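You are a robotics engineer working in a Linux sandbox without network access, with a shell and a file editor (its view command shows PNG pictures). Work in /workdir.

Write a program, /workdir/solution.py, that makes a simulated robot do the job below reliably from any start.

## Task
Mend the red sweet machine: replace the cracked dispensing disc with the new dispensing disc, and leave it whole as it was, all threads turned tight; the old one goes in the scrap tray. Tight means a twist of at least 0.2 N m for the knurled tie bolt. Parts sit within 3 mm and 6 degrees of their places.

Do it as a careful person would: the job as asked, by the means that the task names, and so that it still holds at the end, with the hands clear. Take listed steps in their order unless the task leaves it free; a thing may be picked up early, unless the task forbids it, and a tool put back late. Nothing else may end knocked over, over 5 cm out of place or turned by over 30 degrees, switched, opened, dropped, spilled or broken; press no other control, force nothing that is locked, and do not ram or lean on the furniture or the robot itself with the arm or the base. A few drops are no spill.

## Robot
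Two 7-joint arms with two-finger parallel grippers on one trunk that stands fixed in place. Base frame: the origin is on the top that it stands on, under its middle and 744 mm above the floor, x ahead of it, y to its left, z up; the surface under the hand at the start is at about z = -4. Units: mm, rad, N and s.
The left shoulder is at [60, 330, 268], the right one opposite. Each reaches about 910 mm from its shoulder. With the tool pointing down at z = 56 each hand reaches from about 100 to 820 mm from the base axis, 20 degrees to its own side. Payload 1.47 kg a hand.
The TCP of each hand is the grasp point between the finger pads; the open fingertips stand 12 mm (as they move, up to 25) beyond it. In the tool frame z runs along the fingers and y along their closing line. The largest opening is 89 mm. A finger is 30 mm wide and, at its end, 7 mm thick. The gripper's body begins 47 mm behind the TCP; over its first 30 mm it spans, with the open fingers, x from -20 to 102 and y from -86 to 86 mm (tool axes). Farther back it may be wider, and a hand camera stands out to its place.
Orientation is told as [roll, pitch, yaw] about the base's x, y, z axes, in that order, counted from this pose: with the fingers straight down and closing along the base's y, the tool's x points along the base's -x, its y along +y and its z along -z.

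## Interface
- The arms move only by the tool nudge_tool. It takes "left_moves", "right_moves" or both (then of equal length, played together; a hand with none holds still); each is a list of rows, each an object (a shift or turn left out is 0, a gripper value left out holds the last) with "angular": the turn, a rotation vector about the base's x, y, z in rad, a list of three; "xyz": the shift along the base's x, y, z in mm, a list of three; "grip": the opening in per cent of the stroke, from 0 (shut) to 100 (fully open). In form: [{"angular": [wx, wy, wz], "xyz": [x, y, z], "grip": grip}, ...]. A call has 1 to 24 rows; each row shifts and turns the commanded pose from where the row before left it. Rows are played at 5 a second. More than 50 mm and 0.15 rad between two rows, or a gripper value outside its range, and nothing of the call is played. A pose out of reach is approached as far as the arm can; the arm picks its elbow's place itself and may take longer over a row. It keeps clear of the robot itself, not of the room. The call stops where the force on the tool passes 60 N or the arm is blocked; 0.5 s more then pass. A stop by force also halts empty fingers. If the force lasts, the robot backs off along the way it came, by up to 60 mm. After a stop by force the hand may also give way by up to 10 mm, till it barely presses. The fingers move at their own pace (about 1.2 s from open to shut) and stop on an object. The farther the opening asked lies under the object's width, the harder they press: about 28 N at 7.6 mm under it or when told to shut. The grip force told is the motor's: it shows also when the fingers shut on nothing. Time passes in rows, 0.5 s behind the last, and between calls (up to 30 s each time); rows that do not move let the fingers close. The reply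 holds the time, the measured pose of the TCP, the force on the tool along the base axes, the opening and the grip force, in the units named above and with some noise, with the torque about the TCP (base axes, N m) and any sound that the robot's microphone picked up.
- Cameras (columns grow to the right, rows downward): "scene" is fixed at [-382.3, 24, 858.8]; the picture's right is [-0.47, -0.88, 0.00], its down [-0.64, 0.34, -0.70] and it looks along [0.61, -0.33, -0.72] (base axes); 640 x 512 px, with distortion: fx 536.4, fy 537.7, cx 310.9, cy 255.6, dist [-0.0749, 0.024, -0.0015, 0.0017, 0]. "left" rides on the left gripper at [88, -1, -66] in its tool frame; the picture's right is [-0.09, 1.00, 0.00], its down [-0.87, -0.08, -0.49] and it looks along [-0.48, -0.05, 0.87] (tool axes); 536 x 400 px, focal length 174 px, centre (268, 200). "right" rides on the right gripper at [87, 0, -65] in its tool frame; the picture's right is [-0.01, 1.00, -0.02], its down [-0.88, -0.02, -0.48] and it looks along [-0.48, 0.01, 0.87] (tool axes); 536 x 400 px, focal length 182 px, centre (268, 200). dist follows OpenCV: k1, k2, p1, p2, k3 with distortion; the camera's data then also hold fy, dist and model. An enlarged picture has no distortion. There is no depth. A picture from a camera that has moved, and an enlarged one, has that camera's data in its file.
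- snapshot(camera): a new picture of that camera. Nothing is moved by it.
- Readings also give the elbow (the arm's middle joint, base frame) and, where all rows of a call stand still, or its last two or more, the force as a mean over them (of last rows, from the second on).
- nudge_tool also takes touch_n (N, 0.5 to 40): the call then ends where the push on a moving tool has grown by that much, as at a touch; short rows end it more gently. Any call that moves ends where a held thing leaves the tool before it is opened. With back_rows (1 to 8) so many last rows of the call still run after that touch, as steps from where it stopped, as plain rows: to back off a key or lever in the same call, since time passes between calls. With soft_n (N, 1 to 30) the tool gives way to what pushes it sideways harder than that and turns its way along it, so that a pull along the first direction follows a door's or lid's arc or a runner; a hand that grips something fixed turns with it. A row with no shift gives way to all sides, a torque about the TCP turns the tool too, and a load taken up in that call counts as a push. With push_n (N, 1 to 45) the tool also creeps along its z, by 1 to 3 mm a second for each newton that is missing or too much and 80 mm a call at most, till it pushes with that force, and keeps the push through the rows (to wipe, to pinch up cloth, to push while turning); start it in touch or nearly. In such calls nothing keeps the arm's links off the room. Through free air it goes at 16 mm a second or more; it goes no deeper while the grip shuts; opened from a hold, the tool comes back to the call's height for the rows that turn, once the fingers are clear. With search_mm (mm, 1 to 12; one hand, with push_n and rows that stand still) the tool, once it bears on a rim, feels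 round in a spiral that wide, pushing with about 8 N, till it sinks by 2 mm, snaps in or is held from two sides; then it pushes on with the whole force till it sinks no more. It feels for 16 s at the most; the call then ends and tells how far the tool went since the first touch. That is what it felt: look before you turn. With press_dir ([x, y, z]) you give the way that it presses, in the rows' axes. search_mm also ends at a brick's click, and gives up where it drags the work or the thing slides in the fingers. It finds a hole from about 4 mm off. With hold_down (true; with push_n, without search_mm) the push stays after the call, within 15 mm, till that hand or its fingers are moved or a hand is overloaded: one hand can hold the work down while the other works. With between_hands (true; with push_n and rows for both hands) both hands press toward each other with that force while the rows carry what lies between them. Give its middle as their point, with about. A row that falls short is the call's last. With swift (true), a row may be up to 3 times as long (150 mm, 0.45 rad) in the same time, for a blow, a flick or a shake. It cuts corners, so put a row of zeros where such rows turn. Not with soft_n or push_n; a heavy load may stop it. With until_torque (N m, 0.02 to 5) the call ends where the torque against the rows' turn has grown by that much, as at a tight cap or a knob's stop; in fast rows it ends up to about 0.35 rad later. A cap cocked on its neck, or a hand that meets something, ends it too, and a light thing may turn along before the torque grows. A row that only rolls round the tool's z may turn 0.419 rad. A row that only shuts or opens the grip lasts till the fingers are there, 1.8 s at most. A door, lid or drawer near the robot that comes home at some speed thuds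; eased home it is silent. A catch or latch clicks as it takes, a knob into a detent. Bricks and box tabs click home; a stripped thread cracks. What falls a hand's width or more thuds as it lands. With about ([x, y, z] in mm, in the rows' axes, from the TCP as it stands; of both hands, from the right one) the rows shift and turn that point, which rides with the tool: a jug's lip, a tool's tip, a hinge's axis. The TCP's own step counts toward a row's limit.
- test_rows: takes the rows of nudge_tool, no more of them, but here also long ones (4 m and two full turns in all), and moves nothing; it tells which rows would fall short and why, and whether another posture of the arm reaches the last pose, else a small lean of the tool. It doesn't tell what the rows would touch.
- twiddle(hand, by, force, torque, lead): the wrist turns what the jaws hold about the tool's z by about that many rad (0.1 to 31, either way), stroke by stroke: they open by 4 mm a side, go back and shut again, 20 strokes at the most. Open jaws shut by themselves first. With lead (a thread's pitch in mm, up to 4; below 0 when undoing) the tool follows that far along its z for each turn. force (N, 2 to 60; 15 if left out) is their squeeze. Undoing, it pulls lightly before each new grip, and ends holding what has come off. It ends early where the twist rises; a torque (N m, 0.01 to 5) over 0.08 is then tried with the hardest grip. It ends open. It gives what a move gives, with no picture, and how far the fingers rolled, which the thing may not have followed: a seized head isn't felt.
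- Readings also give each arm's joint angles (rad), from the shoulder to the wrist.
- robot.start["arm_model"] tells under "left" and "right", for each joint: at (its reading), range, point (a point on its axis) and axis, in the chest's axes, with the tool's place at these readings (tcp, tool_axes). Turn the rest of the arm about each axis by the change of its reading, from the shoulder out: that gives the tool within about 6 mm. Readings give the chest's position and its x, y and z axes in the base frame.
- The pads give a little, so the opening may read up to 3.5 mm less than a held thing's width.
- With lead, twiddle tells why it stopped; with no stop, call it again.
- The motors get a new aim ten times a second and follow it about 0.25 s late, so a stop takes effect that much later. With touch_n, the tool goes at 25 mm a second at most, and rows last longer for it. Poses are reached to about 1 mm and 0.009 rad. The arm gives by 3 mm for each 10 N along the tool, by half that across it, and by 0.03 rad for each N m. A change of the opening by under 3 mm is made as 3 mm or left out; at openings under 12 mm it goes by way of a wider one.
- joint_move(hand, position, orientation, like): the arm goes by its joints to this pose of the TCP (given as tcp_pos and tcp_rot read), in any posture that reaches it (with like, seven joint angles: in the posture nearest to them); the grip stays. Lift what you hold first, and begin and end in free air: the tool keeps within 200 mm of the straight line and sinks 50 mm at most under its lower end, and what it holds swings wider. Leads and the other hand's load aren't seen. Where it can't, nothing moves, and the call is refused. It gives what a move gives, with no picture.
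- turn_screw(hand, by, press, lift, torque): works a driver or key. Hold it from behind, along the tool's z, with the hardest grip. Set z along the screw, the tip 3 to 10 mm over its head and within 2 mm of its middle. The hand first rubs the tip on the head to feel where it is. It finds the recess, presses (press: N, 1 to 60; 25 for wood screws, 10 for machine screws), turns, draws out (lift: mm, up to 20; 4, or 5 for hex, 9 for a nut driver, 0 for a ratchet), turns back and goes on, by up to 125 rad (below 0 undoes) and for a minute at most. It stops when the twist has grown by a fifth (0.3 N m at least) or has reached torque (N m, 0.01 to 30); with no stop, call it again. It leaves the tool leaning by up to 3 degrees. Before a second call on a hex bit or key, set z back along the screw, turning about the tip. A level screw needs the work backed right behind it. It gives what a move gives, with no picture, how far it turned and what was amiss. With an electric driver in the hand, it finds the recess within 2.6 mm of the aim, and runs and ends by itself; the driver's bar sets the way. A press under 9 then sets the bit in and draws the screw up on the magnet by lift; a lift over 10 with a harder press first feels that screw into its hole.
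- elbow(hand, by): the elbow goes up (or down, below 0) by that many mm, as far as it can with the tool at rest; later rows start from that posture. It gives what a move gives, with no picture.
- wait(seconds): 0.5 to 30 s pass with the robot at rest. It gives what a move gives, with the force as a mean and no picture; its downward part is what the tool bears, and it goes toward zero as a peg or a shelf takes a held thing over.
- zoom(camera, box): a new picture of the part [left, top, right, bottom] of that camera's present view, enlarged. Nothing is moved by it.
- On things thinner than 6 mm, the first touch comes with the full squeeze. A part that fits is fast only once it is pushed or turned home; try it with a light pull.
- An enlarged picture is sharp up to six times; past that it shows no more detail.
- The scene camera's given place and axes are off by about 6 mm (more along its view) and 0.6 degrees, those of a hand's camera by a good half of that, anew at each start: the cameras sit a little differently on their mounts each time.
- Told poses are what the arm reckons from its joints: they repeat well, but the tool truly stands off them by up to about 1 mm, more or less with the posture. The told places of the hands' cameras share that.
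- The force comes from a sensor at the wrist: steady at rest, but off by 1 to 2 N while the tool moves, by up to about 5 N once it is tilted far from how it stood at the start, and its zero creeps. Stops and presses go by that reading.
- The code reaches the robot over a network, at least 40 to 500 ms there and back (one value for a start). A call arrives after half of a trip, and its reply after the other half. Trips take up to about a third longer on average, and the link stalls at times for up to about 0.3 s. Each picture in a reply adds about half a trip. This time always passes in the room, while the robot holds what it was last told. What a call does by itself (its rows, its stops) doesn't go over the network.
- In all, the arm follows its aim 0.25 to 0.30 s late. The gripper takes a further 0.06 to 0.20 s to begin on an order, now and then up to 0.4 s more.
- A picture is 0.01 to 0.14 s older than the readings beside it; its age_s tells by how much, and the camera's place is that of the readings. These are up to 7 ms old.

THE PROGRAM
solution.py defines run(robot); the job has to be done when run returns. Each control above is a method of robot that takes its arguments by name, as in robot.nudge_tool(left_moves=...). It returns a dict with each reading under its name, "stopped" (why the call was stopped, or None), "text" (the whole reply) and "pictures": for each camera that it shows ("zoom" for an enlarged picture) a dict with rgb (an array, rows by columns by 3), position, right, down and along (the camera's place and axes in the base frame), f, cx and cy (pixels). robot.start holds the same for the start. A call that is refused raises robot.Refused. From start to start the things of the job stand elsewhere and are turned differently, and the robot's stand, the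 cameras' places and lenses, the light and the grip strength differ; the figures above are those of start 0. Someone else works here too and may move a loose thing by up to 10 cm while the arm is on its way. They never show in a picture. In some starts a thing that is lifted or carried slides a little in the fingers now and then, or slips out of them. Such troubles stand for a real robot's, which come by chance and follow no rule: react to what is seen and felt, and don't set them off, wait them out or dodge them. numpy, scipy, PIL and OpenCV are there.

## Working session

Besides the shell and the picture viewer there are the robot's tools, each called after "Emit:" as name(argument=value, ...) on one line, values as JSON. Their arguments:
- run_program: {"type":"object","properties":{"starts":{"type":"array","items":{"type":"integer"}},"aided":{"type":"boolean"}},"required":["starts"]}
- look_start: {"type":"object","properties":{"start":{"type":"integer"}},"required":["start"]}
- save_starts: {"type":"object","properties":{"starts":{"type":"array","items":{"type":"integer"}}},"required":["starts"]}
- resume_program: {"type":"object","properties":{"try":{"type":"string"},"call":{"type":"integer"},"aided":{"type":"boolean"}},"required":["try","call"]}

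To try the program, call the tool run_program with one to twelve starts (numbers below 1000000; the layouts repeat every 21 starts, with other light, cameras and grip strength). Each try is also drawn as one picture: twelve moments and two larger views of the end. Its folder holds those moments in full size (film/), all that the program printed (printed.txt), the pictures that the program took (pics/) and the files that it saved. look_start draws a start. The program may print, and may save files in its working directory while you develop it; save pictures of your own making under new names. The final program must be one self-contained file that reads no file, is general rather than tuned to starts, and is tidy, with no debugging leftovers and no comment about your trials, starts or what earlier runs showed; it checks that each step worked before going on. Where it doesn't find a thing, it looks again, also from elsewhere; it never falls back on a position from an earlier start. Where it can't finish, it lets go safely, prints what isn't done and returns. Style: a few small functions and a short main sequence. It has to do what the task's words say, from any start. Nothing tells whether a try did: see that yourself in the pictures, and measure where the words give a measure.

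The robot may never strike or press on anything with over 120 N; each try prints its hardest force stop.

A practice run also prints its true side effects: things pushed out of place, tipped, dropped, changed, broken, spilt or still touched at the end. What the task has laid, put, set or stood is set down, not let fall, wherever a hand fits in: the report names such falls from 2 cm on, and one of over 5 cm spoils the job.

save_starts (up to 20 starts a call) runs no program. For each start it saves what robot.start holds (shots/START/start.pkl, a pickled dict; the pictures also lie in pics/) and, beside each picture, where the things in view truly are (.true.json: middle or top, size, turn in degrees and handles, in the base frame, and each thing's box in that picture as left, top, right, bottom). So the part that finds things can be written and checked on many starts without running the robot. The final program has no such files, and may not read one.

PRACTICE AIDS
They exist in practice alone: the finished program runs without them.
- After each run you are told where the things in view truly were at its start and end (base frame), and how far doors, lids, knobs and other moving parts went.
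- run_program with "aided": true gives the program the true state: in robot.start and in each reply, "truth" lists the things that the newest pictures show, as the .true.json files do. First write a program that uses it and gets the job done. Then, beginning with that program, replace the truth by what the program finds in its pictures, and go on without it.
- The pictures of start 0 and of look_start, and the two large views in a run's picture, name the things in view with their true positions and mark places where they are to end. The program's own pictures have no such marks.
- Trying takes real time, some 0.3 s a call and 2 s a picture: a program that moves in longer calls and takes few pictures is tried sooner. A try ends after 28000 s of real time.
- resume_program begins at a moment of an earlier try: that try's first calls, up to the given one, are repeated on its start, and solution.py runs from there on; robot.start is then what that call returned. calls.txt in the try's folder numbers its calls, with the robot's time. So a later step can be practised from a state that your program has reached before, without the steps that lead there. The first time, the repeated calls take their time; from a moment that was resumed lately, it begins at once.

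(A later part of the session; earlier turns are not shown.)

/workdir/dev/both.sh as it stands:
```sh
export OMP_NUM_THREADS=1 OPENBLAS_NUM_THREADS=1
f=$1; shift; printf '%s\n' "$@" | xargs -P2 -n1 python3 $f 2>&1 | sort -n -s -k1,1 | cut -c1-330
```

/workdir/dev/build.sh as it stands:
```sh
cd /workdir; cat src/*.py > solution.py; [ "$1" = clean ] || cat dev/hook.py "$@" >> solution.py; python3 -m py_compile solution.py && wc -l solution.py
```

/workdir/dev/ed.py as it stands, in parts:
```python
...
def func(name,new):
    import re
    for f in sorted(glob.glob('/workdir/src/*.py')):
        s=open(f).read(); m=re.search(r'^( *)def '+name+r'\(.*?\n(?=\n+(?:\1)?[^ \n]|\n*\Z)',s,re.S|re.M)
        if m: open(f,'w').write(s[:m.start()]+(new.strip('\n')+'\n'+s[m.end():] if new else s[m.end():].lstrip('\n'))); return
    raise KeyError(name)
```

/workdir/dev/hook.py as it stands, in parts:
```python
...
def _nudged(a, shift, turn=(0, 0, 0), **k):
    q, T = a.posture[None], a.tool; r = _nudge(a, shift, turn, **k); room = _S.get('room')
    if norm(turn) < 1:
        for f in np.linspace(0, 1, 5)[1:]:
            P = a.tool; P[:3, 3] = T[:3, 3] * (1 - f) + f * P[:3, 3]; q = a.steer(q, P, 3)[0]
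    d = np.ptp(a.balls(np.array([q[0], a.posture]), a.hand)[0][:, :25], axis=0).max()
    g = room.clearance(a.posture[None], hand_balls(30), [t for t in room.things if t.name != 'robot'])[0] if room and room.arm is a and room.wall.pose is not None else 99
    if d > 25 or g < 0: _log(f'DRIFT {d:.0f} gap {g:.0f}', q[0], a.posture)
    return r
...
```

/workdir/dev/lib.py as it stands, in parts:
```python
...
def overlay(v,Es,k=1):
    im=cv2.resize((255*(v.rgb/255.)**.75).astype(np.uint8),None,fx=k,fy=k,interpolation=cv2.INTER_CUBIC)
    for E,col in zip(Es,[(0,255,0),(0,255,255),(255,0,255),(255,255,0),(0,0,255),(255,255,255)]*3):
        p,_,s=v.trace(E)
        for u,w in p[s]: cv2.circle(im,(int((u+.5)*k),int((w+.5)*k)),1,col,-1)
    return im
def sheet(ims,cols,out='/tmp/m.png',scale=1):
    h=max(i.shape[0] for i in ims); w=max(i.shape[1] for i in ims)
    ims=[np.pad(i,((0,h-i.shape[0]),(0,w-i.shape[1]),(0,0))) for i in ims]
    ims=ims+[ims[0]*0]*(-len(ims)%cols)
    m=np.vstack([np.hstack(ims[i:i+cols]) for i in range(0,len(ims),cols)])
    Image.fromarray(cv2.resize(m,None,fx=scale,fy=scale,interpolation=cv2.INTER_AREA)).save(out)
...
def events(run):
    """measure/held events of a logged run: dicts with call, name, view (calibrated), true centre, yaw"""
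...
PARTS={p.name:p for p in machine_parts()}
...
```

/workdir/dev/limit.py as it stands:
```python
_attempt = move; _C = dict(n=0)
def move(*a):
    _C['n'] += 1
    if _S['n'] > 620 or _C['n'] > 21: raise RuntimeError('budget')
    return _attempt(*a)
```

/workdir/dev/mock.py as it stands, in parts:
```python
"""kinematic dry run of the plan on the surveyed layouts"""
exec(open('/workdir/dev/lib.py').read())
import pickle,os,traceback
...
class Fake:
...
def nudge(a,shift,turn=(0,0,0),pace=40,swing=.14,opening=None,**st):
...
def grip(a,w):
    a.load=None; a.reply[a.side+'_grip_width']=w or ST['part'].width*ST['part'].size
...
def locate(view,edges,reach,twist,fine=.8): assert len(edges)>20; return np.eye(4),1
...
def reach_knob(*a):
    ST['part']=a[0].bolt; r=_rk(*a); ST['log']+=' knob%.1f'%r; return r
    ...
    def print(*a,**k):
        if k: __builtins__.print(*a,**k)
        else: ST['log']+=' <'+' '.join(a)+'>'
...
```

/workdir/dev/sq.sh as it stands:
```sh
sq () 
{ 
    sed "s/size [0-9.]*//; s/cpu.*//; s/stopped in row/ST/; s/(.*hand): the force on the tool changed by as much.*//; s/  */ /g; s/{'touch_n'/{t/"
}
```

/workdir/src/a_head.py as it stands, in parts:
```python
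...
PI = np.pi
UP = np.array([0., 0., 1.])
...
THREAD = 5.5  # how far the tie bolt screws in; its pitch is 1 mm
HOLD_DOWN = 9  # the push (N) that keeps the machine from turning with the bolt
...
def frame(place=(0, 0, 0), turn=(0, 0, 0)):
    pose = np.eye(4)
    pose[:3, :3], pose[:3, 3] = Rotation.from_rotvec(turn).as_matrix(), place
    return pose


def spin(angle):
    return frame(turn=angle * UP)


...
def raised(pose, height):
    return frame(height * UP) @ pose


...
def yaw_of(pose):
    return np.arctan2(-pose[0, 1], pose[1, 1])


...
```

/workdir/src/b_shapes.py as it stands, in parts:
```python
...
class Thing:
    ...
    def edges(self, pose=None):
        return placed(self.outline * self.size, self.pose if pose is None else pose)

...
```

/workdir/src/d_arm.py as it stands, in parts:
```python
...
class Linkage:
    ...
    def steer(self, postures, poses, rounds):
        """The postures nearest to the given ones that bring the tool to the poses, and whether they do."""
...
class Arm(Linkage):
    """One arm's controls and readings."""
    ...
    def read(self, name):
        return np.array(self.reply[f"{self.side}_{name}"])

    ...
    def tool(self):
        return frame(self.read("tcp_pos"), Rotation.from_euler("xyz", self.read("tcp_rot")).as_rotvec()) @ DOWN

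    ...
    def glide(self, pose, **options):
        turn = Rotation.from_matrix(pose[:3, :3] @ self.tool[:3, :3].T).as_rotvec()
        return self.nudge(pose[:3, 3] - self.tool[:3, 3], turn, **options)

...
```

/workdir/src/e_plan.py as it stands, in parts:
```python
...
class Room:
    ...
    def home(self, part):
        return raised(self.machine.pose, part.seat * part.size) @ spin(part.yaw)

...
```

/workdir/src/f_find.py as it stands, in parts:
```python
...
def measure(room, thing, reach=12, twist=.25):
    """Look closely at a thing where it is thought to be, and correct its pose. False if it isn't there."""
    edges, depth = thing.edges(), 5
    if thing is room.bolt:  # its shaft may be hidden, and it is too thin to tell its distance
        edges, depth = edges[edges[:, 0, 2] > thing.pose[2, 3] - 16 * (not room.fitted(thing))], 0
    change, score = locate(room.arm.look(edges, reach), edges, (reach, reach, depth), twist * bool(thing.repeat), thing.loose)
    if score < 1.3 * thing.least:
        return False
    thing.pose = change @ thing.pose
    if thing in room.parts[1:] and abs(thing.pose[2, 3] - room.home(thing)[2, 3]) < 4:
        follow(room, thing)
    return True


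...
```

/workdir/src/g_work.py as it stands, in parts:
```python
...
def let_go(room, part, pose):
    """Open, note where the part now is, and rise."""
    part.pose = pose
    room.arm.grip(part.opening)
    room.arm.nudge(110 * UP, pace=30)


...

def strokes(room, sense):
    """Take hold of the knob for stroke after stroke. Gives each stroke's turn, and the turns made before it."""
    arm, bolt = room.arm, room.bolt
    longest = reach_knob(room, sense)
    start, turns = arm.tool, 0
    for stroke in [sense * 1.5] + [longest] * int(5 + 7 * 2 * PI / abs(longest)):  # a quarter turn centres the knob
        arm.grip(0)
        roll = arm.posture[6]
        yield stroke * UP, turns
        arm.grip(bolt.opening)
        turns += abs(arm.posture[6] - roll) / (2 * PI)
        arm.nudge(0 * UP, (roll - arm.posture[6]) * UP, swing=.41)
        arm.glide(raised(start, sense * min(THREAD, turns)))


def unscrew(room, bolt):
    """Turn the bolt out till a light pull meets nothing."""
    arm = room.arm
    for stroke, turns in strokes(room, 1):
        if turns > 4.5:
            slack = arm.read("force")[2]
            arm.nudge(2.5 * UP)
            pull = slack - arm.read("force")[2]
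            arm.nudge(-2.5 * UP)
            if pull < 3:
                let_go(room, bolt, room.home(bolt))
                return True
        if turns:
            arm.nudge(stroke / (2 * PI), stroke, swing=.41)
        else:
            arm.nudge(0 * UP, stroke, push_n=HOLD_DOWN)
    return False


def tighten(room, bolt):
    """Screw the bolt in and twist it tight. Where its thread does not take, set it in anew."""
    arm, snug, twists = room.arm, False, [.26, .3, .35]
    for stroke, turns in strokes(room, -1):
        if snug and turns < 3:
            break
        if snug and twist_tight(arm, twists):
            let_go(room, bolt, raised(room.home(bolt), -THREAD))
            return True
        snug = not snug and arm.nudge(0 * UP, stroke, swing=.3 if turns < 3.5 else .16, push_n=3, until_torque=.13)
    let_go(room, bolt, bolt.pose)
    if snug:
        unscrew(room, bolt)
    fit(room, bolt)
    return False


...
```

```bash
cd /workdir; python3 - <<'E'
import sys; sys.path.insert(0,'dev'); from ed import *
func('strokes','''
def strokes(room, sense):
    """Take hold of the knob for stroke after stroke. Gives each stroke's turn, and the turns made before it."""
    arm, bolt = room.arm, room.bolt
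    longest = reach_knob(room, sense)
    start, turns = arm.tool, 0
    for stroke in [sense * 1.5] + [longest] * int(5 + 7 * 2 * PI / abs(longest)):  # a quarter turn centres the knob
        arm.grip(0)
        yield stroke * UP, turns
        arm.grip(bolt.opening)
        made = (sense * (yaw_of(arm.tool) - yaw_of(start)) + .3) % (2 * PI) - .3
        turns += made / (2 * PI)
        arm.nudge(0 * UP, -sense * made * UP, swing=.41)
        arm.glide(raised(start, sense * min(THREAD, turns)))


def wind(arm, stroke, turns, **options):
    """One stroke along the thread. The first one presses on the knob."""
    if turns:
        return arm.nudge(stroke / (2 * PI), stroke, **options)
    return arm.nudge(0 * UP, stroke, push_n=HOLD_DOWN, **options)
''')
func('unscrew','''
def unscrew(room, bolt):
    """Turn the bolt out till a light pull meets nothing."""
    arm = room.arm
    for stroke, turns in strokes(room, 1):
        if turns > 4.5:
            slack = arm.read("force")[2]
            arm.nudge(2.5 * UP)
            pull = slack - arm.read("force")[2]
            arm.nudge(-2.5 * UP)
            if pull < 3:
                let_go(room, bolt, room.home(bolt))
                return True
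        wind(arm, stroke, turns, swing=.41 if turns else .14)
    let_go(room, bolt, bolt.pose)
    return False
''')
sub("snug = not snug and arm.nudge(0 * UP, stroke, swing=.3 if turns < 3.5 else .16, push_n=3, until_torque=.13)","snug = not snug and wind(arm, stroke, turns, swing=.3 if turns < 3.5 else .14, until_torque=.13)")
sub("edges, depth = thing.edges(), 5\n","edges, depth = thing.edges(), 5 * (thing is not room.tray)\n")
E
cat >> dev/mock.py <<'E'
E
python3 - <<'E'
s=open('/workdir/dev/hook.py').read()
s=s.replace("""    if norm(turn) < 1:
        for f in np.linspace(0, 1, 5)[1:]:
            P = a.tool; P[:3, 3] = T[:3, 3] * (1 - f) + f * P[:3, 3]; q = a.steer(q, P, 3)[0]
""","""    if norm(turn) > 1 and r: return r
    for f in np.linspace(0, 1, 12)[1:]:
        P = a.tool if norm(turn) < 1 else frame(turn=np.multiply(turn, f)) @ T; P[:3, 3] = T[:3, 3] * (1 - f) + f * a.tool[:3, 3]; q = a.steer(q, P, 3)[0]
""")
open('/workdir/dev/hook.py','w').write(s)
s=open('/workdir/dev/limit.py').read()
s+='''_call = Arm.call
def _limited(a, *b, **k):
    if _S['n'] > 640 or _S['n'] > 200 and _C['n'] == 0: raise RuntimeError('budget')
    return _call(a, *b, **k)
Arm.call = _limited
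'''
open('/workdir/dev/limit.py','w').write(s)
E
time bash dev/both.sh dev/mock.py $(seq 42 46) $(seq 48 62) | sed 's/[LR]:[a-z]*-*[0-9]* //g'; bash dev/build.sh dev/limit.py
```

```text
42  cal knob5.6 knob-5.6 | jumps 50 rad 65 cpu 23
43  NOROUTE cal knob5.6 knob-5.6 | jumps 60 rad 61 cpu 32
44  cal knob5.6 knob-5.6 | jumps 44 rad 67 cpu 24
45  cal knob5.6 knob-5.6 | jumps 46 rad 64 cpu 25
46  cal knob3.0 knob-3.0 | jumps 53 rad 55 cpu 23
48  NOROUTE cal knob5.6 knob-5.6 | jumps 46 rad 52 cpu 26
49  cal knob5.6 knob-5.6 | jumps 49 rad 63 cpu 27
50  cal knob5.6 knob-5.6 | jumps 60 rad 82 cpu 66
51  cal knob5.6 knob-5.6 | jumps 45 rad 56 cpu 25
52  cal knob5.6 knob-5.6 | jumps 51 rad 67 cpu 39
53  cal knob5.6 knob-5.6 | jumps 54 rad 69 cpu 34
54  NOROUTE cal knob5.6 knob-5.6 | jumps 45 rad 48 cpu 31
55  cal knob5.6 knob-5.6 | jumps 47 rad 54 cpu 23
56  cal knob5.6 knob-5.6 | jumps 46 rad 59 cpu 22
57  cal knob5.6 knob-5.6 | jumps 46 rad 53 cpu 24
58  cal knob5.6 knob-5.6 | jumps 56 rad 59 cpu 23
59  NO-leaflet cal knob5.6 knob-5.6 | jumps 62 rad 72 cpu 32
60  cal knob5.6 knob-5.6 | jumps 46 rad 54 cpu 24
61  cal knob3.0 knob-3.0 | jumps 66 rad 76 cpu 37
62  cal knob5.6 knob-5.6 | jumps 45 rad 52 cpu 25
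1267 solution.py
real	5m3.958s
user	9m47.863s
sys	0m1.475s
```

Emit:
run_program(starts=[13,16,19,17,12,14,4,0,8,7,18,20], aided=true)

```text
start 13: the program ran to its end; ended at 663 s after 353 calls; force stops 0; side effects: none; picture: runs/024_start13/film.png
truly, at the start (base frame, mm): sweet machine body middle [181.0, -147.0, 49.0], turned -174.0 degrees; new dispensing disc middle [-35.0, -231.0, 6.0], turned 15.0 degrees; brush plate middle [182.0, -156.0, 102.0], turned -174.0 degrees; globe collar middle [182.0, -156.0, 92.0], turned -174.0 degrees; sweet machine globe middle [182.0, -156.0, 142.0], turned -174.0 degrees; sweet machine lid middle [182.0, -156.0, 197.0], turned -174.0 degrees; knurled tie bolt middle [182.0, -156.0, 161.0], turned -174.0 degrees; cracked dispensing disc middle [182.0, -156.0, 90.0], turned -174.0 degrees; gum scrap top [227.0, -381.0, -5.0], turned -86.0 degrees; scrap tray middle [227.0, -381.0, 6.0], turned -86.0 degrees
truly, at the end (base frame, mm): sweet machine body middle [182.0, -148.0, 49.0], turned -173.0 degrees; new dispensing disc middle [182.0, -157.0, 90.0], turned -52.0 degrees; brush plate middle [182.0, -158.0, 102.0], turned -173.0 degrees; globe collar middle [183.0, -156.0, 92.0], turned -171.0 degrees; sweet machine globe middle [183.0, -156.0, 142.0], turned -168.0 degrees; sweet machine lid middle [183.0, -157.0, 197.0], turned -167.0 degrees; knurled tie bolt middle [183.0, -157.0, 161.0], turned -9.0 degrees; cracked dispensing disc middle [230.0, -379.0, 10.0], turned 174.0 degrees; gum scrap top [227.0, -381.0, -5.0], turned -86.0 degrees; scrap tray middle [227.0, -381.0, 6.0], turned -86.0 degrees
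Trying again: the fingers did not close on the lid.
calls 353 t 662.5 cpu 72

start 16: the program ran to its end; ended at 601 s after 333 calls; force stops 0; side effects: none; picture: runs/024_start16/film.png
truly, at the start (base frame, mm): sweet machine body middle [157.0, -112.0, 49.0], turned -164.0 degrees; new dispensing disc middle [132.0, -443.0, 7.0], turned 117.0 degrees; brush plate middle [160.0, -120.0, 101.0], turned -164.0 degrees; globe collar middle [160.0, -120.0, 92.0], turned -164.0 degrees; sweet machine globe middle [160.0, -120.0, 141.0], turned -164.0 degrees; sweet machine lid middle [160.0, -120.0, 195.0], turned -164.0 degrees; knurled tie bolt middle [160.0, -120.0, 160.0], turned -164.0 degrees; cracked dispensing disc middle [160.0, -120.0, 90.0], turned -164.0 degrees; gum scrap top [235.0, -595.0, -3.0], turned -85.0 degrees; leaflet middle [467.0, -66.0, 128.0], turned -75.0 degrees; scrap tray middle [235.0, -595.0, 9.0], turned -85.0 degrees
truly, at the end (base frame, mm): sweet machine body middle [158.0, -111.0, 49.0], turned -161.0 degrees; new dispensing disc middle [160.0, -119.0, 90.0], turned -162.0 degrees; brush plate middle [160.0, -119.0, 101.0], turned -161.0 degrees; globe collar middle [161.0, -119.0, 92.0], turned -159.0 degrees; sweet machine globe middle [160.0, -120.0, 141.0], turned -158.0 degrees; sweet machine lid middle [160.0, -120.0, 195.0], turned -161.0 degrees; knurled tie bolt middle [160.0, -119.0, 160.0], turned -139.0 degrees; cracked dispensing disc middle [229.0, -597.0, 11.0], turned 75.0 degrees; gum scrap top [235.0, -595.0, -3.0], turned -85.0 degrees; leaflet middle [467.0, -66.0, 128.0], turned -75.0 degrees
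calls 333 t 600.9 cpu 66

start 19: the program ran to its end; ended at 972 s after 615 calls; force stops 0; side effects: none; picture: runs/024_start19/film.png
truly, at the start (base frame, mm): sweet machine body middle [28.0, -169.0, 48.0], turned -138.0 degrees; new dispensing disc middle [-83.0, -407.0, 6.0], turned 111.0 degrees; brush plate middle [33.0, -175.0, 98.0], turned -138.0 degrees; globe collar middle [33.0, -175.0, 89.0], turned -138.0 degrees; sweet machine globe middle [33.0, -175.0, 137.0], turned -138.0 degrees; sweet machine lid middle [33.0, -175.0, 190.0], turned -138.0 degrees; knurled tie bolt middle [33.0, -175.0, 156.0], turned -138.0 degrees; cracked dispensing disc middle [33.0, -175.0, 87.0], turned -138.0 degrees; gum scrap top [130.0, -609.0, -4.0], turned -72.0 degrees; leaflet middle [325.0, -18.0, 126.0], turned -91.0 degrees
truly, at the end (base frame, mm): sweet machine body middle [27.0, -170.0, 48.0], turned -136.0 degrees; new dispensing disc middle [32.0, -175.0, 87.0], turned -16.0 degrees; brush plate middle [32.0, -175.0, 99.0], turned -137.0 degrees; globe collar middle [32.0, -176.0, 89.0], turned -155.0 degrees; sweet machine globe middle [33.0, -176.0, 137.0], turned -143.0 degrees; sweet machine lid middle [32.0, -176.0, 190.0], turned -136.0 degrees; knurled tie bolt middle [32.0, -175.0, 156.0], turned -18.0 degrees; cracked dispensing disc middle [129.0, -611.0, 10.0], turned 108.0 degrees; gum scrap top [130.0, -609.0, -4.0], turned -72.0 degrees; leaflet middle [325.0, -18.0, 126.0], turned -91.0 degrees
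Trying again: the tie bolt slipped out of the fingers.
Trying again: the collar is not where it should be.
Trying again: the cracked disc slipped out of the fingers.
Trying again: the collar was not seen from enough sides.
Trying again: the collar is not where it should be.
Trying again: the collar does not go into its seat.
Trying again: the globe slipped out of the fingers.
Trying again: the globe slipped out of the fingers.
calls 611 t 972.4 cpu 113

start 17: the program ran to its end; ended at 895 s after 627 calls; force stops 0; side effects: none; picture: runs/024_start17/film.png
truly, at the start (base frame, mm): sweet machine body middle [121.0, -116.0, 45.0], turned 94.0 degrees; new dispensing disc middle [319.0, -41.0, 4.0], turned -55.0 degrees; brush plate middle [113.0, -116.0, 96.0], turned 94.0 degrees; globe collar middle [113.0, -116.0, 87.0], turned 94.0 degrees; sweet machine globe middle [113.0, -116.0, 135.0], turned 94.0 degrees; sweet machine lid middle [113.0, -116.0, 187.0], turned 94.0 degrees; knurled tie bolt middle [113.0, -116.0, 153.0], turned 94.0 degrees; cracked dispensing disc middle [113.0, -116.0, 85.0], turned 94.0 degrees; gum scrap top [307.0, 216.0, -6.0], turned 37.0 degrees; bolt stand middle [506.0, 62.0, 23.0], turned 99.0 degrees
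truly, at the end (base frame, mm): sweet machine body middle [121.0, -116.0, 45.0], turned 94.0 degrees; new dispensing disc middle [113.0, -117.0, 85.0], turned -27.0 degrees; brush plate middle [362.0, 35.0, 3.0], turned -53.0 degrees; globe collar middle [-203.0, -407.0, 6.0], turned 136.0 degrees; sweet machine globe middle [-104.0, -126.0, 31.0], turned 144.0 degrees; sweet machine lid middle [219.0, 49.0, 9.0], turned 106.0 degrees; knurled tie bolt middle [284.0, -160.0, -1.0], turned 26.0 degrees; cracked dispensing disc middle [307.0, 215.0, 8.0], turned 56.0 degrees; gum scrap top [307.0, 216.0, -6.0], turned 37.0 degrees; bolt stand middle [506.0, 62.0, 23.0], turned 99.0 degrees; scrap tray middle [307.0, 216.0, 5.0], turned 37.0 degrees
Trying again: the fingers did not close on the brush plate.
Trying again: the brush plate does not go into its seat.
Trying again: the brush plate does not go into its seat.
Trying again: the brush plate does not go into its seat.
Trying again: the brush plate does not go into its seat.
Trying again: the brush plate does not go into its seat.
Trying again: the brush plate does not go into its seat.
CRASH RuntimeError('budget')
calls 627 t 894.6 cpu 75

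start 12: the program ran to its end; ended at 583 s after 313 calls; force stops 0; side effects: none; picture: runs/024_start12/film.png
truly, at the start (base frame, mm): sweet machine body middle [474.0, -196.0, 55.0], turned -13.0 degrees; new dispensing disc middle [643.0, -360.0, 11.0], turned -13.0 degrees; brush plate middle [476.0, -187.0, 109.0], turned -13.0 degrees; globe collar middle [476.0, -187.0, 100.0], turned -13.0 degrees; sweet machine globe middle [476.0, -187.0, 151.0], turned -13.0 degrees; sweet machine lid middle [476.0, -187.0, 207.0], turned -13.0 degrees; knurled tie bolt middle [476.0, -187.0, 171.0], turned -13.0 degrees; cracked dispensing disc middle [476.0, -187.0, 97.0], turned -13.0 degrees; gum scrap top [882.0, -245.0, 0.0], turned -12.0 degrees; leaflet middle [429.0, 101.0, 136.0], turned -6.0 degrees
truly, at the end (base frame, mm): sweet machine body middle [474.0, -195.0, 55.0], turned -13.0 degrees; new dispensing disc middle [476.0, -186.0, 97.0], turned -12.0 degrees; brush plate middle [476.0, -186.0, 109.0], turned -13.0 degrees; globe collar middle [477.0, -186.0, 100.0], turned -11.0 degrees; sweet machine globe middle [477.0, -186.0, 151.0], turned -11.0 degrees; sweet machine lid middle [476.0, -186.0, 207.0], turned -15.0 degrees; knurled tie bolt middle [476.0, -187.0, 171.0], turned 45.0 degrees; cracked dispensing disc middle [883.0, -246.0, 15.0], turned 48.0 degrees; gum scrap top [883.0, -245.0, 0.0], turned -12.0 degrees; leaflet middle [429.0, 101.0, 136.0], turned -6.0 degrees
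calls 313 t 583.1 cpu 68

start 14: the program ran to its end; ended at 593 s after 336 calls; force stops 0; side effects: none; picture: runs/024_start14/film.png
truly, at the start (base frame, mm): sweet machine body middle [617.0, -235.0, 54.0], turned 7.0 degrees; new dispensing disc middle [722.0, -409.0, 9.0], turned -75.0 degrees; brush plate middle [615.0, -227.0, 109.0], turned 7.0 degrees; globe collar middle [615.0, -227.0, 99.0], turned 7.0 degrees; sweet machine globe middle [615.0, -227.0, 151.0], turned 7.0 degrees; sweet machine lid middle [615.0, -227.0, 207.0], turned 7.0 degrees; knurled tie bolt middle [615.0, -227.0, 171.0], turned 7.0 degrees; cracked dispensing disc middle [615.0, -227.0, 96.0], turned 7.0 degrees; gum scrap top [869.0, -231.0, -2.0], turned -16.0 degrees; leaflet middle [352.0, 84.0, 127.0], turned -3.0 degrees
truly, at the end (base frame, mm): sweet machine body middle [617.0, -239.0, 54.0], turned 7.0 degrees; new dispensing disc middle [616.0, -230.0, 96.0], turned 7.0 degrees; brush plate middle [616.0, -229.0, 109.0], turned 5.0 degrees; globe collar middle [615.0, -230.0, 99.0], turned 8.0 degrees; sweet machine globe middle [616.0, -231.0, 151.0], turned 7.0 degrees; sweet machine lid middle [616.0, -230.0, 207.0], turned 6.0 degrees; knurled tie bolt middle [616.0, -230.0, 171.0], turned 148.0 degrees; cracked dispensing disc middle [867.0, -229.0, 13.0], turned 4.0 degrees; gum scrap top [869.0, -231.0, -2.0], turned -16.0 degrees; leaflet middle [352.0, 84.0, 127.0], turned -3.0 degrees; bolt stand middle [834.0, -367.0, 25.0], turned -46.0 degrees; scrap tray middle [869.0, -231.0, 9.0], turned -16.0 degrees
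calls 336 t 592.9 cpu 66

start 4: the program ran to its end; ended at 1390 s after 614 calls; force stops 0; side effects: none; picture: runs/024_start4/film.png
truly, at the start (base frame, mm): sweet machine body middle [142.0, 101.0, 50.0], turned -77.0 degrees; new dispensing disc middle [152.0, -156.0, 9.0], turned -51.0 degrees; brush plate middle [150.0, 103.0, 100.0], turned -77.0 degrees; globe collar middle [150.0, 103.0, 91.0], turned -77.0 degrees; sweet machine globe middle [150.0, 103.0, 139.0], turned -77.0 degrees; sweet machine lid middle [150.0, 103.0, 190.0], turned -77.0 degrees; knurled tie bolt middle [150.0, 103.0, 157.0], turned -77.0 degrees; cracked dispensing disc middle [150.0, 103.0, 89.0], turned -77.0 degrees; gum scrap top [302.0, -361.0, -1.0], turned -72.0 degrees; leaflet middle [463.0, 207.0, 139.0], turned -67.0 degrees
truly, at the end (base frame, mm): sweet machine body middle [143.0, 101.0, 50.0], turned -79.0 degrees; new dispensing disc middle [150.0, 103.0, 89.0], turned -79.0 degrees; brush plate middle [151.0, 103.0, 100.0], turned -79.0 degrees; globe collar middle [150.0, 102.0, 91.0], turned -79.0 degrees; sweet machine globe middle [150.0, 102.0, 139.0], turned -76.0 degrees; sweet machine lid middle [150.0, 102.0, 190.0], turned -76.0 degrees; knurled tie bolt middle [151.0, 103.0, 157.0], turned -104.0 degrees; cracked dispensing disc middle [303.0, -362.0, 12.0], turned -65.0 degrees; gum scrap top [302.0, -361.0, -1.0], turned -72.0 degrees; leaflet middle [463.0, 207.0, 139.0], turned -67.0 degrees
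calls 614 t 1389.9 cpu 79

start 0: the program ran to its end; ended at 660 s after 340 calls; force stops 0; side effects: none; picture: runs/024_start0/film.png
truly, at the start (base frame, mm): sweet machine body middle [177.0, -164.0, 50.0], turned -53.0 degrees; new dispensing disc middle [90.0, -470.0, 9.0], turned 84.0 degrees; brush plate middle [184.0, -159.0, 99.0], turned -53.0 degrees; globe collar middle [184.0, -159.0, 91.0], turned -53.0 degrees; sweet machine globe middle [184.0, -159.0, 137.0], turned -53.0 degrees; sweet machine lid middle [184.0, -159.0, 188.0], turned -53.0 degrees; knurled tie bolt middle [184.0, -159.0, 156.0], turned -53.0 degrees; cracked dispensing disc middle [184.0, -159.0, 88.0], turned -53.0 degrees; gum scrap top [273.0, -561.0, 0.0], turned -74.0 degrees; leaflet middle [461.0, -29.0, 139.0], turned -70.0 degrees; scrap tray middle [273.0, -561.0, 11.0], turned -74.0 degrees
truly, at the end (base frame, mm): sweet machine body middle [179.0, -164.0, 50.0], turned -54.0 degrees; new dispensing disc middle [185.0, -160.0, 88.0], turned -174.0 degrees; brush plate middle [185.0, -160.0, 99.0], turned -54.0 degrees; globe collar middle [186.0, -160.0, 91.0], turned -55.0 degrees; sweet machine globe middle [185.0, -160.0, 137.0], turned -54.0 degrees; sweet machine lid middle [184.0, -160.0, 188.0], turned -60.0 degrees; knurled tie bolt middle [185.0, -160.0, 156.0], turned 144.0 degrees; cracked dispensing disc middle [276.0, -563.0, 14.0], turned -154.0 degrees; gum scrap top [273.0, -562.0, 0.0], turned -74.0 degrees; leaflet middle [461.0, -29.0, 139.0], turned -70.0 degrees
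calls 340 t 659.7 cpu 70

start 8: the program ran to its end; ended at 640 s after 345 calls; force stops 0; side effects: none; picture: runs/024_start8/film.png
truly, at the start (base frame, mm): sweet machine body middle [193.0, -176.0, 51.0], turned 72.0 degrees; new dispensing disc middle [205.0, 8.0, 7.0], turned 57.0 degrees; brush plate middle [185.0, -173.0, 105.0], turned 72.0 degrees; globe collar middle [185.0, -173.0, 95.0], turned 72.0 degrees; sweet machine globe middle [185.0, -173.0, 146.0], turned 72.0 degrees; sweet machine lid middle [185.0, -173.0, 202.0], turned 72.0 degrees; knurled tie bolt middle [185.0, -173.0, 166.0], turned 72.0 degrees; cracked dispensing disc middle [185.0, -173.0, 93.0], turned 72.0 degrees; gum scrap top [87.0, 161.0, -3.0], turned 96.0 degrees
truly, at the end (base frame, mm): sweet machine body middle [193.0, -176.0, 51.0], turned 71.0 degrees; new dispensing disc middle [186.0, -173.0, 93.0], turned 72.0 degrees; brush plate middle [185.0, -173.0, 105.0], turned 71.0 degrees; globe collar middle [186.0, -174.0, 95.0], turned 72.0 degrees; sweet machine globe middle [185.0, -174.0, 146.0], turned 71.0 degrees; sweet machine lid middle [186.0, -173.0, 202.0], turned 71.0 degrees; knurled tie bolt middle [185.0, -173.0, 166.0], turned -53.0 degrees; cracked dispensing disc middle [89.0, 160.0, 12.0], turned 36.0 degrees; gum scrap top [87.0, 161.0, -3.0], turned 96.0 degrees
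Trying again: the fingers did not close on the brush plate.
calls 344 t 639.6 cpu 92

start 7: the program ran to its end; ended at 646 s after 347 calls; force stops 0; side effects: none; picture: runs/024_start7/film.png
truly, at the start (base frame, mm): sweet machine body middle [210.0, 186.0, 56.0], turned -114.0 degrees; new dispensing disc middle [108.0, -6.0, 14.0], turned -109.0 degrees; brush plate middle [217.0, 182.0, 109.0], turned -114.0 degrees; globe collar middle [217.0, 182.0, 100.0], turned -114.0 degrees; sweet machine globe middle [217.0, 182.0, 150.0], turned -114.0 degrees; sweet machine lid middle [217.0, 182.0, 204.0], turned -114.0 degrees; knurled tie bolt middle [217.0, 182.0, 169.0], turned -114.0 degrees; cracked dispensing disc middle [217.0, 182.0, 97.0], turned -114.0 degrees; gum scrap top [217.0, -116.0, 3.0], turned -112.0 degrees; leaflet middle [498.0, 432.0, 142.0], turned -106.0 degrees; scrap tray middle [217.0, -116.0, 15.0], turned -112.0 degrees
truly, at the end (base frame, mm): sweet machine body middle [209.0, 187.0, 56.0], turned -114.0 degrees; new dispensing disc middle [217.0, 183.0, 97.0], turned -115.0 degrees; brush plate middle [218.0, 183.0, 109.0], turned -115.0 degrees; globe collar middle [216.0, 184.0, 100.0], turned -114.0 degrees; sweet machine globe middle [216.0, 184.0, 150.0], turned -115.0 degrees; sweet machine lid middle [216.0, 184.0, 204.0], turned -114.0 degrees; knurled tie bolt middle [217.0, 184.0, 169.0], turned 160.0 degrees; cracked dispensing disc middle [217.0, -114.0, 18.0], turned -92.0 degrees; gum scrap top [217.0, -116.0, 3.0], turned -112.0 degrees
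Trying again: the fingers did not close on the brush plate.
calls 347 t 645.7 cpu 69

start 18: the program ran to its end; ended at 333 s after 201 calls; force stops 0; side effects: gum bolt is still touched; picture: runs/024_start18/film.png
truly, at the start (base frame, mm): sweet machine body middle [475.0, -179.0, 49.0], turned -27.0 degrees; new dispensing disc middle [630.0, -341.0, 8.0], turned 105.0 degrees; brush plate middle [478.0, -172.0, 100.0], turned -27.0 degrees; globe collar middle [478.0, -172.0, 91.0], turned -27.0 degrees; sweet machine globe middle [478.0, -172.0, 139.0], turned -27.0 degrees; sweet machine lid middle [478.0, -172.0, 191.0], turned -27.0 degrees; knurled tie bolt middle [478.0, -172.0, 157.0], turned -27.0 degrees; cracked dispensing disc middle [478.0, -172.0, 89.0], turned -27.0 degrees; gum scrap top [663.0, -179.0, -1.0], turned -101.0 degrees; leaflet middle [353.0, 91.0, 125.0], turned -20.0 degrees
truly, at the end (base frame, mm): sweet machine body middle [475.0, -179.0, 49.0], turned -27.0 degrees; new dispensing disc middle [630.0, -341.0, 8.0], turned 105.0 degrees; brush plate middle [478.0, -172.0, 100.0], turned -27.0 degrees; globe collar middle [478.0, -172.0, 91.0], turned -27.0 degrees; sweet machine globe middle [478.0, -172.0, 139.0], turned -27.0 degrees; sweet machine lid middle [478.0, -172.0, 191.0], turned -27.0 degrees; knurled tie bolt middle [478.0, -172.0, 158.0], turned 59.0 degrees; cracked dispensing disc middle [478.0, -172.0, 89.0], turned -27.0 degrees; gum scrap top [663.0, -179.0, -1.0], turned -101.0 degrees; scrap tray middle [663.0, -179.0, 10.0], turned -101.0 degrees; leaflet middle [353.0, 91.0, 125.0], turned -20.0 degrees
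Trying again: the scrap tray is lost.
Trying again: the scrap tray is lost.
Trying again: the scrap tray is lost.
Trying again: the scrap tray is lost.
CRASH RuntimeError('budget')
calls 201 t 333.0 cpu 81

start 20: the program ran to its end; ended at 615 s after 338 calls; force stops 0; side effects: none; picture: runs/024_start20/film.png
truly, at the start (base frame, mm): sweet machine body middle [421.0, -130.0, 45.0], turned 108.0 degrees; new dispensing disc middle [401.0, 27.0, 4.0], turned -138.0 degrees; brush plate middle [413.0, -133.0, 96.0], turned 108.0 degrees; globe collar middle [413.0, -133.0, 87.0], turned 108.0 degrees; sweet machine globe middle [413.0, -133.0, 135.0], turned 108.0 degrees; sweet machine lid middle [413.0, -133.0, 187.0], turned 108.0 degrees; knurled tie bolt middle [413.0, -133.0, 154.0], turned 108.0 degrees; cracked dispensing disc middle [413.0, -133.0, 85.0], turned 108.0 degrees; gum scrap top [262.0, 149.0, -6.0], turned 88.0 degrees; scrap tray middle [262.0, 149.0, 5.0], turned 88.0 degrees; bolt stand middle [518.0, 227.0, 24.0], turned 142.0 degrees
truly, at the end (base frame, mm): sweet machine body middle [421.0, -129.0, 45.0], turned 108.0 degrees; new dispensing disc middle [414.0, -132.0, 85.0], turned -132.0 degrees; brush plate middle [413.0, -132.0, 96.0], turned 107.0 degrees; globe collar middle [415.0, -131.0, 87.0], turned 108.0 degrees; sweet machine globe middle [415.0, -131.0, 135.0], turned 106.0 degrees; sweet machine lid middle [414.0, -131.0, 187.0], turned 105.0 degrees; knurled tie bolt middle [413.0, -132.0, 154.0], turned -108.0 degrees; cracked dispensing disc middle [263.0, 150.0, 8.0], turned 146.0 degrees; gum scrap top [262.0, 149.0, -6.0], turned 88.0 degrees
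calls 338 t 615.2 cpu 68
```

```bash
cd /workdir; source dev/sq.sh; for s in 17; do echo $s; grep -v ' \. ' runs/024_start$s/log.txt | grep -A200 'note_turn_of brush' | sq | cut -c1-170 | head -48; done; grep -B6 'did not close' runs/024_start{13,8,7,17}/log.txt -h | sq | cut -c1-170
```

```text
17
137 258.7 ===== note_turn_of brush plate
140 262.5 measure brush plate True score 0.48 [ 117.18 -111.79 77.76] yaw -37.6 moved [ 4.57 3.86 -6.39] err [ 4.18 4.21 -5.65] true yaw 94.0 tilt 0 z [84.0, 108.0] 
140 262.5 ===== take_off collar
142 265.7 measure collar True score 0.51 [ 113.72 -114.39 70.5 ] yaw -37.6 moved [ 1.11 1.27 -0.56] err [ 0.72 0.61 -0.03] true yaw 94.0 tilt 0 z [71.0, 103.0] 
146 271.0 held collar None [-0.31 -0.34 -0.06] [-0.03] err [ 0.69 0.75 -0.03] true yaw 94.0 tilt 0 z [71.0, 103.0]
150 277.3 held collar None [ 0.11 -0.32 0.27] [-0.12] err [ 0.79 0.88 -0.53] true yaw 136.0 tilt 0 z [105.0, 138.0]
155 285.7 measure collar True score 0.48 [-202.29 -406.08 -10.11] yaw 4.2 moved [ 0.24 0.26 -0.47] err [0.71 0.92 0.36] true yaw 136.0 tilt 0 z [-10.0, 23.0] 
155 285.7 ===== take_off brush plate
158 292.8 measure brush plate True score 0.33 [ 112.59 -116.03 83.5 ] yaw -45.7 moved [-4.59 -4.24 5.74] err [-0.41 -0.03 0.09] true yaw 94.0 tilt 0 z [84.0, 108.0] 
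161 297.9 PRINT Trying again: the fingers did not close on the brush plate.
163 300.4 ===== take_off brush plate
168 310.4 measure brush plate False score 0.07 [ 5.18 -7.72 -5.65] yaw 0.6 moved [0. 0. 0.] err [-107.82 108.28 -89.05] true yaw 94.0 tilt 0 z [84.0, 108.0] 
170 312.5 measure brush plate True score 0.56 [ 112.93 -115.85 83.63] yaw 94.2 moved [0.35 0.18 0.13] err [-0.07 0.15 0.22] true yaw 94.0 tilt 0 z [84.0, 108.0] 
170 312.5 find_again brush plate None score 0.56 [ 112.93 -115.85 83.63] yaw 94.2 moved [0.35 0.18 0.13] err [-0.07 0.15 0.22] true yaw 94.0 tilt 0 z [84.0, 108.0] 
172 317.2 measure brush plate True score 0.54 [ 112.85 -116.08 83.33] yaw 94.4 moved [-0.09 -0.23 -0.3 ] err [-0.15 -0.08 -0.08] true yaw 94.0 tilt 0 z [84.0, 108.0] 
176 322.3 held brush plate None [0.2 0.76 0.84] [0.62] err [-0.54 0.89 -0.08] true yaw 94.0 tilt 0 z [83.0, 109.0]
180 331.1 held brush plate None [ 0.27 -0.09 0.81] [0.04] err [ 0.42 -0.41 0.47] true yaw -41.0 tilt 0 z [106.0, 131.0]
185 340.4 measure brush plate True score 0.64 [-116.27 -553.6 -9.58] yaw -40.6 moved [-0.12 0.18 0.07] err [-0.27 0.4 0.02] true yaw -41.0 tilt 0 z [-10.0, 15.0] 
185 340.4 ===== note_turn_of cracked disc
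188 345.4 measure cracked disc True score 0.62 [ 112.97 -115.56 70.41] yaw -25.7 moved [ 0.17 0.41 -0.55] err [-0.03 0.44 -0.54] true yaw 94.0 tilt 0 z [71.0, 98.0] 
188 345.4 ===== scrap cracked disc
190 348.2 measure scrap tray True score 0.46 [307.47 215.12 -9.65] yaw 36.6 moved [-0.45 -0.7 0. ] err [ 0.47 -0.88 0.9 ] true yaw 37.0 tilt 0 z [-10.0, 20.0] 
192 354.2 measure cracked disc True score 0.64 [ 112.93 -115.47 70.34] yaw -25.7 moved [-0.04 0.08 -0.07] err [-0.07 0.53 -0.61] true yaw 94.0 tilt 0 z [71.0, 98.0] 
196 359.3 held cracked disc None [-0.31 -0.15 0.25] [0.] err [-0.06 0.52 -0.61] true yaw 94.0 tilt 0 z [71.0, 99.0]
199 364.5 held cracked disc None [-0.51 0.28 0.27] [0.17] err [ 0.68 -0.28 -0.6 ] true yaw 56.0 tilt 0 z [109.0, 137.0]
204 372.7 measure cracked disc True score 0.70 [307.2 215.86 -6.2 ] yaw -63.5 moved [-0.27 0.74 -0.55] err [ 0.2 0.86 -0.15] true yaw 56.0 tilt 0 z [-6.0, 22.0] 
206 374.4 measure scrap tray True score 0.47 [307.8 215.43 -9.65] yaw 36.9 moved [0.33 0.31 0. ] err [ 0.8 -0.57 0.9 ] true yaw 37.0 tilt 0 z [-10.0, 20.0] 
206 374.4 ===== fit new disc
208 380.2 measure new disc True score 0.67 [319.32 -40.5 -10.32] yaw 65.0 moved [-0.12 0.03 0.27] err [ 0.32 0.5 -0.27] true yaw -55.0 tilt 0 z [-10.0, 18.0] 
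212 385.4 held new disc None [0.08 0.14 0.34] [-0.] err [ 0.28 0.07 -0.27] true yaw -55.0 tilt 0 z [-10.0, 18.0]
215 389.7 held new disc None [0.34 0.26 0.48] [-0.06] err [-0.18 -0.47 -0.45] true yaw -25.0 tilt 0 z [186.0, 214.0]
221 399.6 measure new disc True score 0.65 [ 113.06 -115.1 70.46] yaw 94.8 moved [ 0.15 0.52 -0.5 ] err [ 0.06 0.9 -0.49] true yaw -25.0 tilt 0 z [71.0, 98.0] 
221 399.6 ===== fit brush plate
224 406.7 measure brush plate True score 0.65 [-116.92 -553.93 -9.67] yaw -40.5 moved [-0.65 -0.32 -0.09] err [-0.92 0.07 -0.08] true yaw -41.0 tilt 0 z [-10.0, 15.0] 
228 411.8 held brush plate None [0.24 0.44 0.04] [0.03] err [-0.33 -0.41 -0.07] true yaw -40.0 tilt 0 z [-10.0, 15.0]
232 420.1 held brush plate None [-0.18 0.33 0.22] [-0.11] err [ 0. -0.19 0.26] true yaw -38.0 tilt 0 z [198.0, 224.0]
281 473.1 PRINT Trying again: the brush plate does not go into its seat.
287 485.8 ===== fit brush plate
291 490.4 measure brush plate True score 0.61 [362.97 37.74 -9.53] yaw -7.6 moved [-0.79 -0.56 0.11] err [-0.03 0.74 0.06] true yaw -8.0 tilt 0 z [-10.0, 15.0] 
291 490.4 find_again brush plate None score 0.61 [362.97 37.74 -9.53] yaw -7.6 moved [0.02 1.55 0.11] err [-0.03 0.74 0.06] true yaw -8.0 tilt 0 z [-10.0, 15.0] 
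293 492.7 measure brush plate True score 0.65 [362.67 37.41 -9.51] yaw -7.7 moved [-0.3 -0.33 0.02] err [-0.33 0.41 0.08] true yaw -8.0 tilt 0 z [-10.0, 15.0] 
297 497.8 held brush plate None [ 0.48 0.14 -0.02] [0.15] err [-0.26 -0.04 0.08] true yaw -8.0 tilt 0 z [-10.0, 15.0]
300 502.5 held brush plate None [ 0.46 0.28 -0.35] [-0.48] err [-0.32 -0.19 0.71] true yaw -37.0 tilt 0 z [199.0, 224.0]
349 554.9 PRINT Trying again: the brush plate does not go into its seat.
355 566.5 ===== fit brush plate
359 570.0 measure brush plate True score 0.61 [362.1 36.17 -9.75] yaw -7.8 moved [-0.39 -0.79 -0.1 ] err [ 0.1 0.17 -0.15] true yaw -8.0 tilt 0 z [-10.0, 15.0] 
359 570.0 find_again brush plate None score 0.61 [362.1 36.17 -9.75] yaw -7.8 moved [-0.84 -0.02 -0.1 ] err [ 0.1 0.17 -0.15] true yaw -8.0 tilt 0 z [-10.0, 15.0] 
361 572.3 measure brush plate True score 0.65 [361.89 36.05 -9.47] yaw -7.8 moved [-0.22 -0.12 0.28] err [-0.11 0.05 0.12] true yaw -8.0 tilt 0 z [-10.0, 15.0] 
258 457.7 ===== fit lid
259 462.0 . joint r [ 1.24 -0.13 0.07 2.39 0.01 0.89 -0.27] > [163.2 58.8 158.6] F [-0.1 0.6 -1. ] T [-0.09 -0.02 0. ] w 24.0 
260 462.0 measure lid True score 0.60 [163.16 58.59 -8.74] yaw -0.0 moved [0.09 0.13 0.1 ] err [ 1.16 0.59 -0.05] true yaw -173.0 tilt 0 z [-9.0, 30.0] 
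261 464.0 . nudge r 3r [ -0. -0.2 -92.5] -0.00 > [162.6 57.5 66. ] F [-0.1 0.4 -0.6] T [-0.07 -0.04 0.01] w 38.7 
262 465.9 . nudge r 6r [ 0.6 1.1 -21.9] -0.00 {t: 4} > [163.9 59.6 44.2] F [-0.1 0.3 -0.5] T [-0.06 -0.02 0.01] w 38.7 
263 467.6 . nudge r 1r [0. 0. 0.] 0.00 > [163.8 59.5 44.1] F [-0.2 0.2 -0.6] T [-0.04 -0.03 0. ] w 0.0 
263 467.6 PRINT Trying again: the fingers did not close on the lid.
--
200 361.1 . joint r [-1.11 0.05 -0.19 2.2 -0.26 1.09 -0.8 ] > [ 120.3 -742.1 152.6] F [0. 0.3 0.2] T [-0.02 -0.02 0.03] w 38.0 
200 361.1 . dev 0.2 [ 0.2 0. -0.2 -0. 0.01 -0. -0.01] [-0.22 -0.52 0.02]
201 361.1 measure brush plate True score 0.60 [ 126.2 -711.49 -7.33] yaw -21.0 moved [-0.08 -0.59 -0.15] err [ 0.2 -0.49 0.02] true yaw -20.0 tilt 0 z [-7.0, 19.0] 
202 362.8 . nudge r 3r [ 0.1 -0.1 -93.2] -0.00 > [ 120.1 -741. 58.5] F [-0.3 0.3 0.2] T [ 0.01 -0.06 0.02] w 29.9 
203 364.6 . nudge r 6r [ 0.3 -1.2 -21.1] -0.00 {t: 4} > [ 121.3 -742.4 38.2] F [-0.1 0.2 0.3] T [ 0.01 -0.04 0.03] w 29.9 
204 366.0 . nudge r 1r [0. 0. 0.] 0.00 > [ 121.4 -742.6 38.2] F [-0.2 0.2 0.4] T [ 0. -0.06 0.03] w 0.0 
204 366.0 PRINT Trying again: the fingers did not close on the brush plate.
--
201 361.4 ===== fit brush plate
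202 366.6 . joint l [ 0.99 0.28 0.03 1.94 -0.37 0.8 -1.88] > [ 392.9 -126.7 159.6] F [ 0.5 0.9 -1.1] T [-0.12 0.04 -0.03] w 37.2 
203 366.6 measure brush plate True score 0.62 [ 398.42 -156.85 0.69] yaw 180.0 moved [-0.05 0.11 0.24] err [0.42 1.15 1.74] true yaw 180.0 tilt 0 z [-1.0, 25.0] 
204 368.3 . nudge l 3r [ -0.1 -0.1 -92.6] -0.00 > [ 392.9 -126.5 67.2] F [ 0.6 0.5 -1.2] T [-0.07 0.03 -0.04] w 30.0 
205 370.2 . nudge l 6r [ -0.1 -0.3 -22.2] -0.00 {t: 4} > [ 393. -127.3 44.6] F [ 0.6 0.7 -0.9] T [-0.09 0.05 -0.01] w 30.0 
206 371.7 . nudge l 1r [0. 0. 0.] 0.00 > [ 392.9 -127.4 44.6] F [ 0.7 0.6 -1.1] T [-0.09 0.05 -0.02] w 0.0 
206 371.7 PRINT Trying again: the fingers did not close on the brush plate.
--
157 292.8 . joint r [ 1.97 -0.86 -0.24 2.66 -0.36 1.57 2.53] > [ 94.9 -131.3 235.7] F [ 0.2 -0.2 0. ] T [ 0.03 0.03 -0.01] w 28.9 
157 292.8 . dev 0.12 [-0.12 0.02 0.09 0.01 0.05 -0.04 -0.07] [-0.1 -0.02 -0.64]
158 292.8 measure brush plate True score 0.33 [ 112.59 -116.03 83.5 ] yaw -45.7 moved [-4.59 -4.24 5.74] err [-0.41 -0.03 0.09] true yaw 94.0 tilt 0 z [84.0, 108.0] 
159 294.8 . nudge r 3r [ -7. -0.9 -86.6] -0.14 > [ 88.5 -132.3 148.9] F [ 0.7 -0.5 0. ] T [ 0.05 0.09 -0.01] w 28.9 
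160 296.7 . nudge r 6r [ -0.6 0.1 -21.8] -0.00 {t: 4} > [ 87.6 -132.4 127.3] F [ 0.3 -0.5 0.2] T [0.07 0.04 0. ] w 28.9 
161 297.9 . nudge r 1r [0. 0. 0.] 0.00 > [ 87.6 -132.4 127.3] F [ 0.5 -0.5 0.2] T [ 0.07 0.07 -0.01] w 0.0 
161 297.9 PRINT Trying again: the fingers did not close on the brush plate.
```

```bash
cd /workdir; cat > /tmp/d.py <<'E'
exec(open('/workdir/dev/lib.py').read())
ims=[]
for run in sorted(glob.glob('runs/024_*'))+sorted(glob.glob('runs/023_start[35]'))+['runs/023_start11']:
    run=run.split('/')[-1]
    try: E=[e for e in events(run) if e['name']=='brush plate' and e['kind']=='measure']
    except Exception as x: print(run,x); continue
    if not E: continue
    e=E[0]; p=PARTS['brush plate']; p.size=e['size']; v=e['view']
    tp=frame(e['true'])@spin(e['tyaw']); out=[]
    for k in range(4):
        p.pose=frame(e['true']+(1,1,0)); ch,sc=locate(v,p.edges(),(12,12,5),PI); P=ch@p.pose
        out.append(f"{np.degrees(yaw_of(inv(tp)@P)):.0f}/{sc:.2f}")
    out.append('|')
    for k in range(4):
        p.pose=frame(e['true']+(1,1,0)); ch,sc=locate(v,p.edges(),(5,5,3),PI); P=ch@p.pose
        out.append(f"{np.degrees(yaw_of(inv(tp)@P)):.0f}/{sc:.2f}")
    print(run,*out,'true',round(locate(v,p.edges(tp),(2,2,2),.05)[1],2))
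    if run.endswith(('t17','t19')): ims+=[overlay(v,[p.edges(tp)]),overlay(v,[p.edges(frame(e['pos'])@spin(e['yaw']))])]
sheet(ims,2)
E
python3 /tmp/d.py
```

```text
024_start0 1/0.55 1/0.55 1/0.54 1/0.54 | 1/0.53 1/0.53 1/0.53 1/0.53 true 0.51
024_start12 0/0.44 0/0.44 1/0.44 0/0.44 | 0/0.38 0/0.38 0/0.39 0/0.38 true 0.36
024_start13 0/0.38 0/0.38 0/0.38 0/0.38 | 0/0.38 0/0.38 0/0.38 0/0.38 true 0.38
024_start14 0/0.43 0/0.43 1/0.43 0/0.43 | 0/0.39 0/0.39 0/0.39 1/0.39 true 0.39
024_start16 0/0.39 -0/0.39 -0/0.39 0/0.39 | 0/0.45 0/0.45 -0/0.45 0/0.45 true 0.44
024_start17 -132/0.48 -132/0.48 -132/0.48 -132/0.48 | -132/0.47 -132/0.47 -132/0.47 -132/0.47 true 0.43
024_start19 1/0.44 1/0.44 1/0.44 1/0.44 | 1/0.44 1/0.44 1/0.44 1/0.44 true 0.44
024_start20 -0/0.43 -0/0.43 -0/0.43 -0/0.43 | -0/0.42 -0/0.43 -0/0.42 -0/0.43 true 0.42
024_start4 -0/0.46 -0/0.46 -0/0.46 -0/0.46 | -0/0.45 -0/0.45 -0/0.45 -0/0.45 true 0.44
024_start7 1/0.62 1/0.62 1/0.62 1/0.62 | 1/0.62 1/0.62 1/0.62 1/0.62 true 0.61
024_start8 -1/0.36 -1/0.36 -1/0.36 -1/0.36 | -1/0.37 -1/0.37 -1/0.36 -1/0.36 true 0.36
023_start3 3/0.47 -0/0.47 3/0.47 3/0.47 | -0/0.45 -0/0.45 -0/0.44 -0/0.45 true 0.43
023_start5 -2/0.55 -2/0.55 -2/0.55 -2/0.55 | -2/0.54 -2/0.54 -2/0.54 -2/0.54 true 0.52
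023_start11 -0/0.41 -0/0.41 -0/0.41 -0/0.41 | -0/0.40 -0/0.40 -0/0.40 -0/0.41 true 0.4
```

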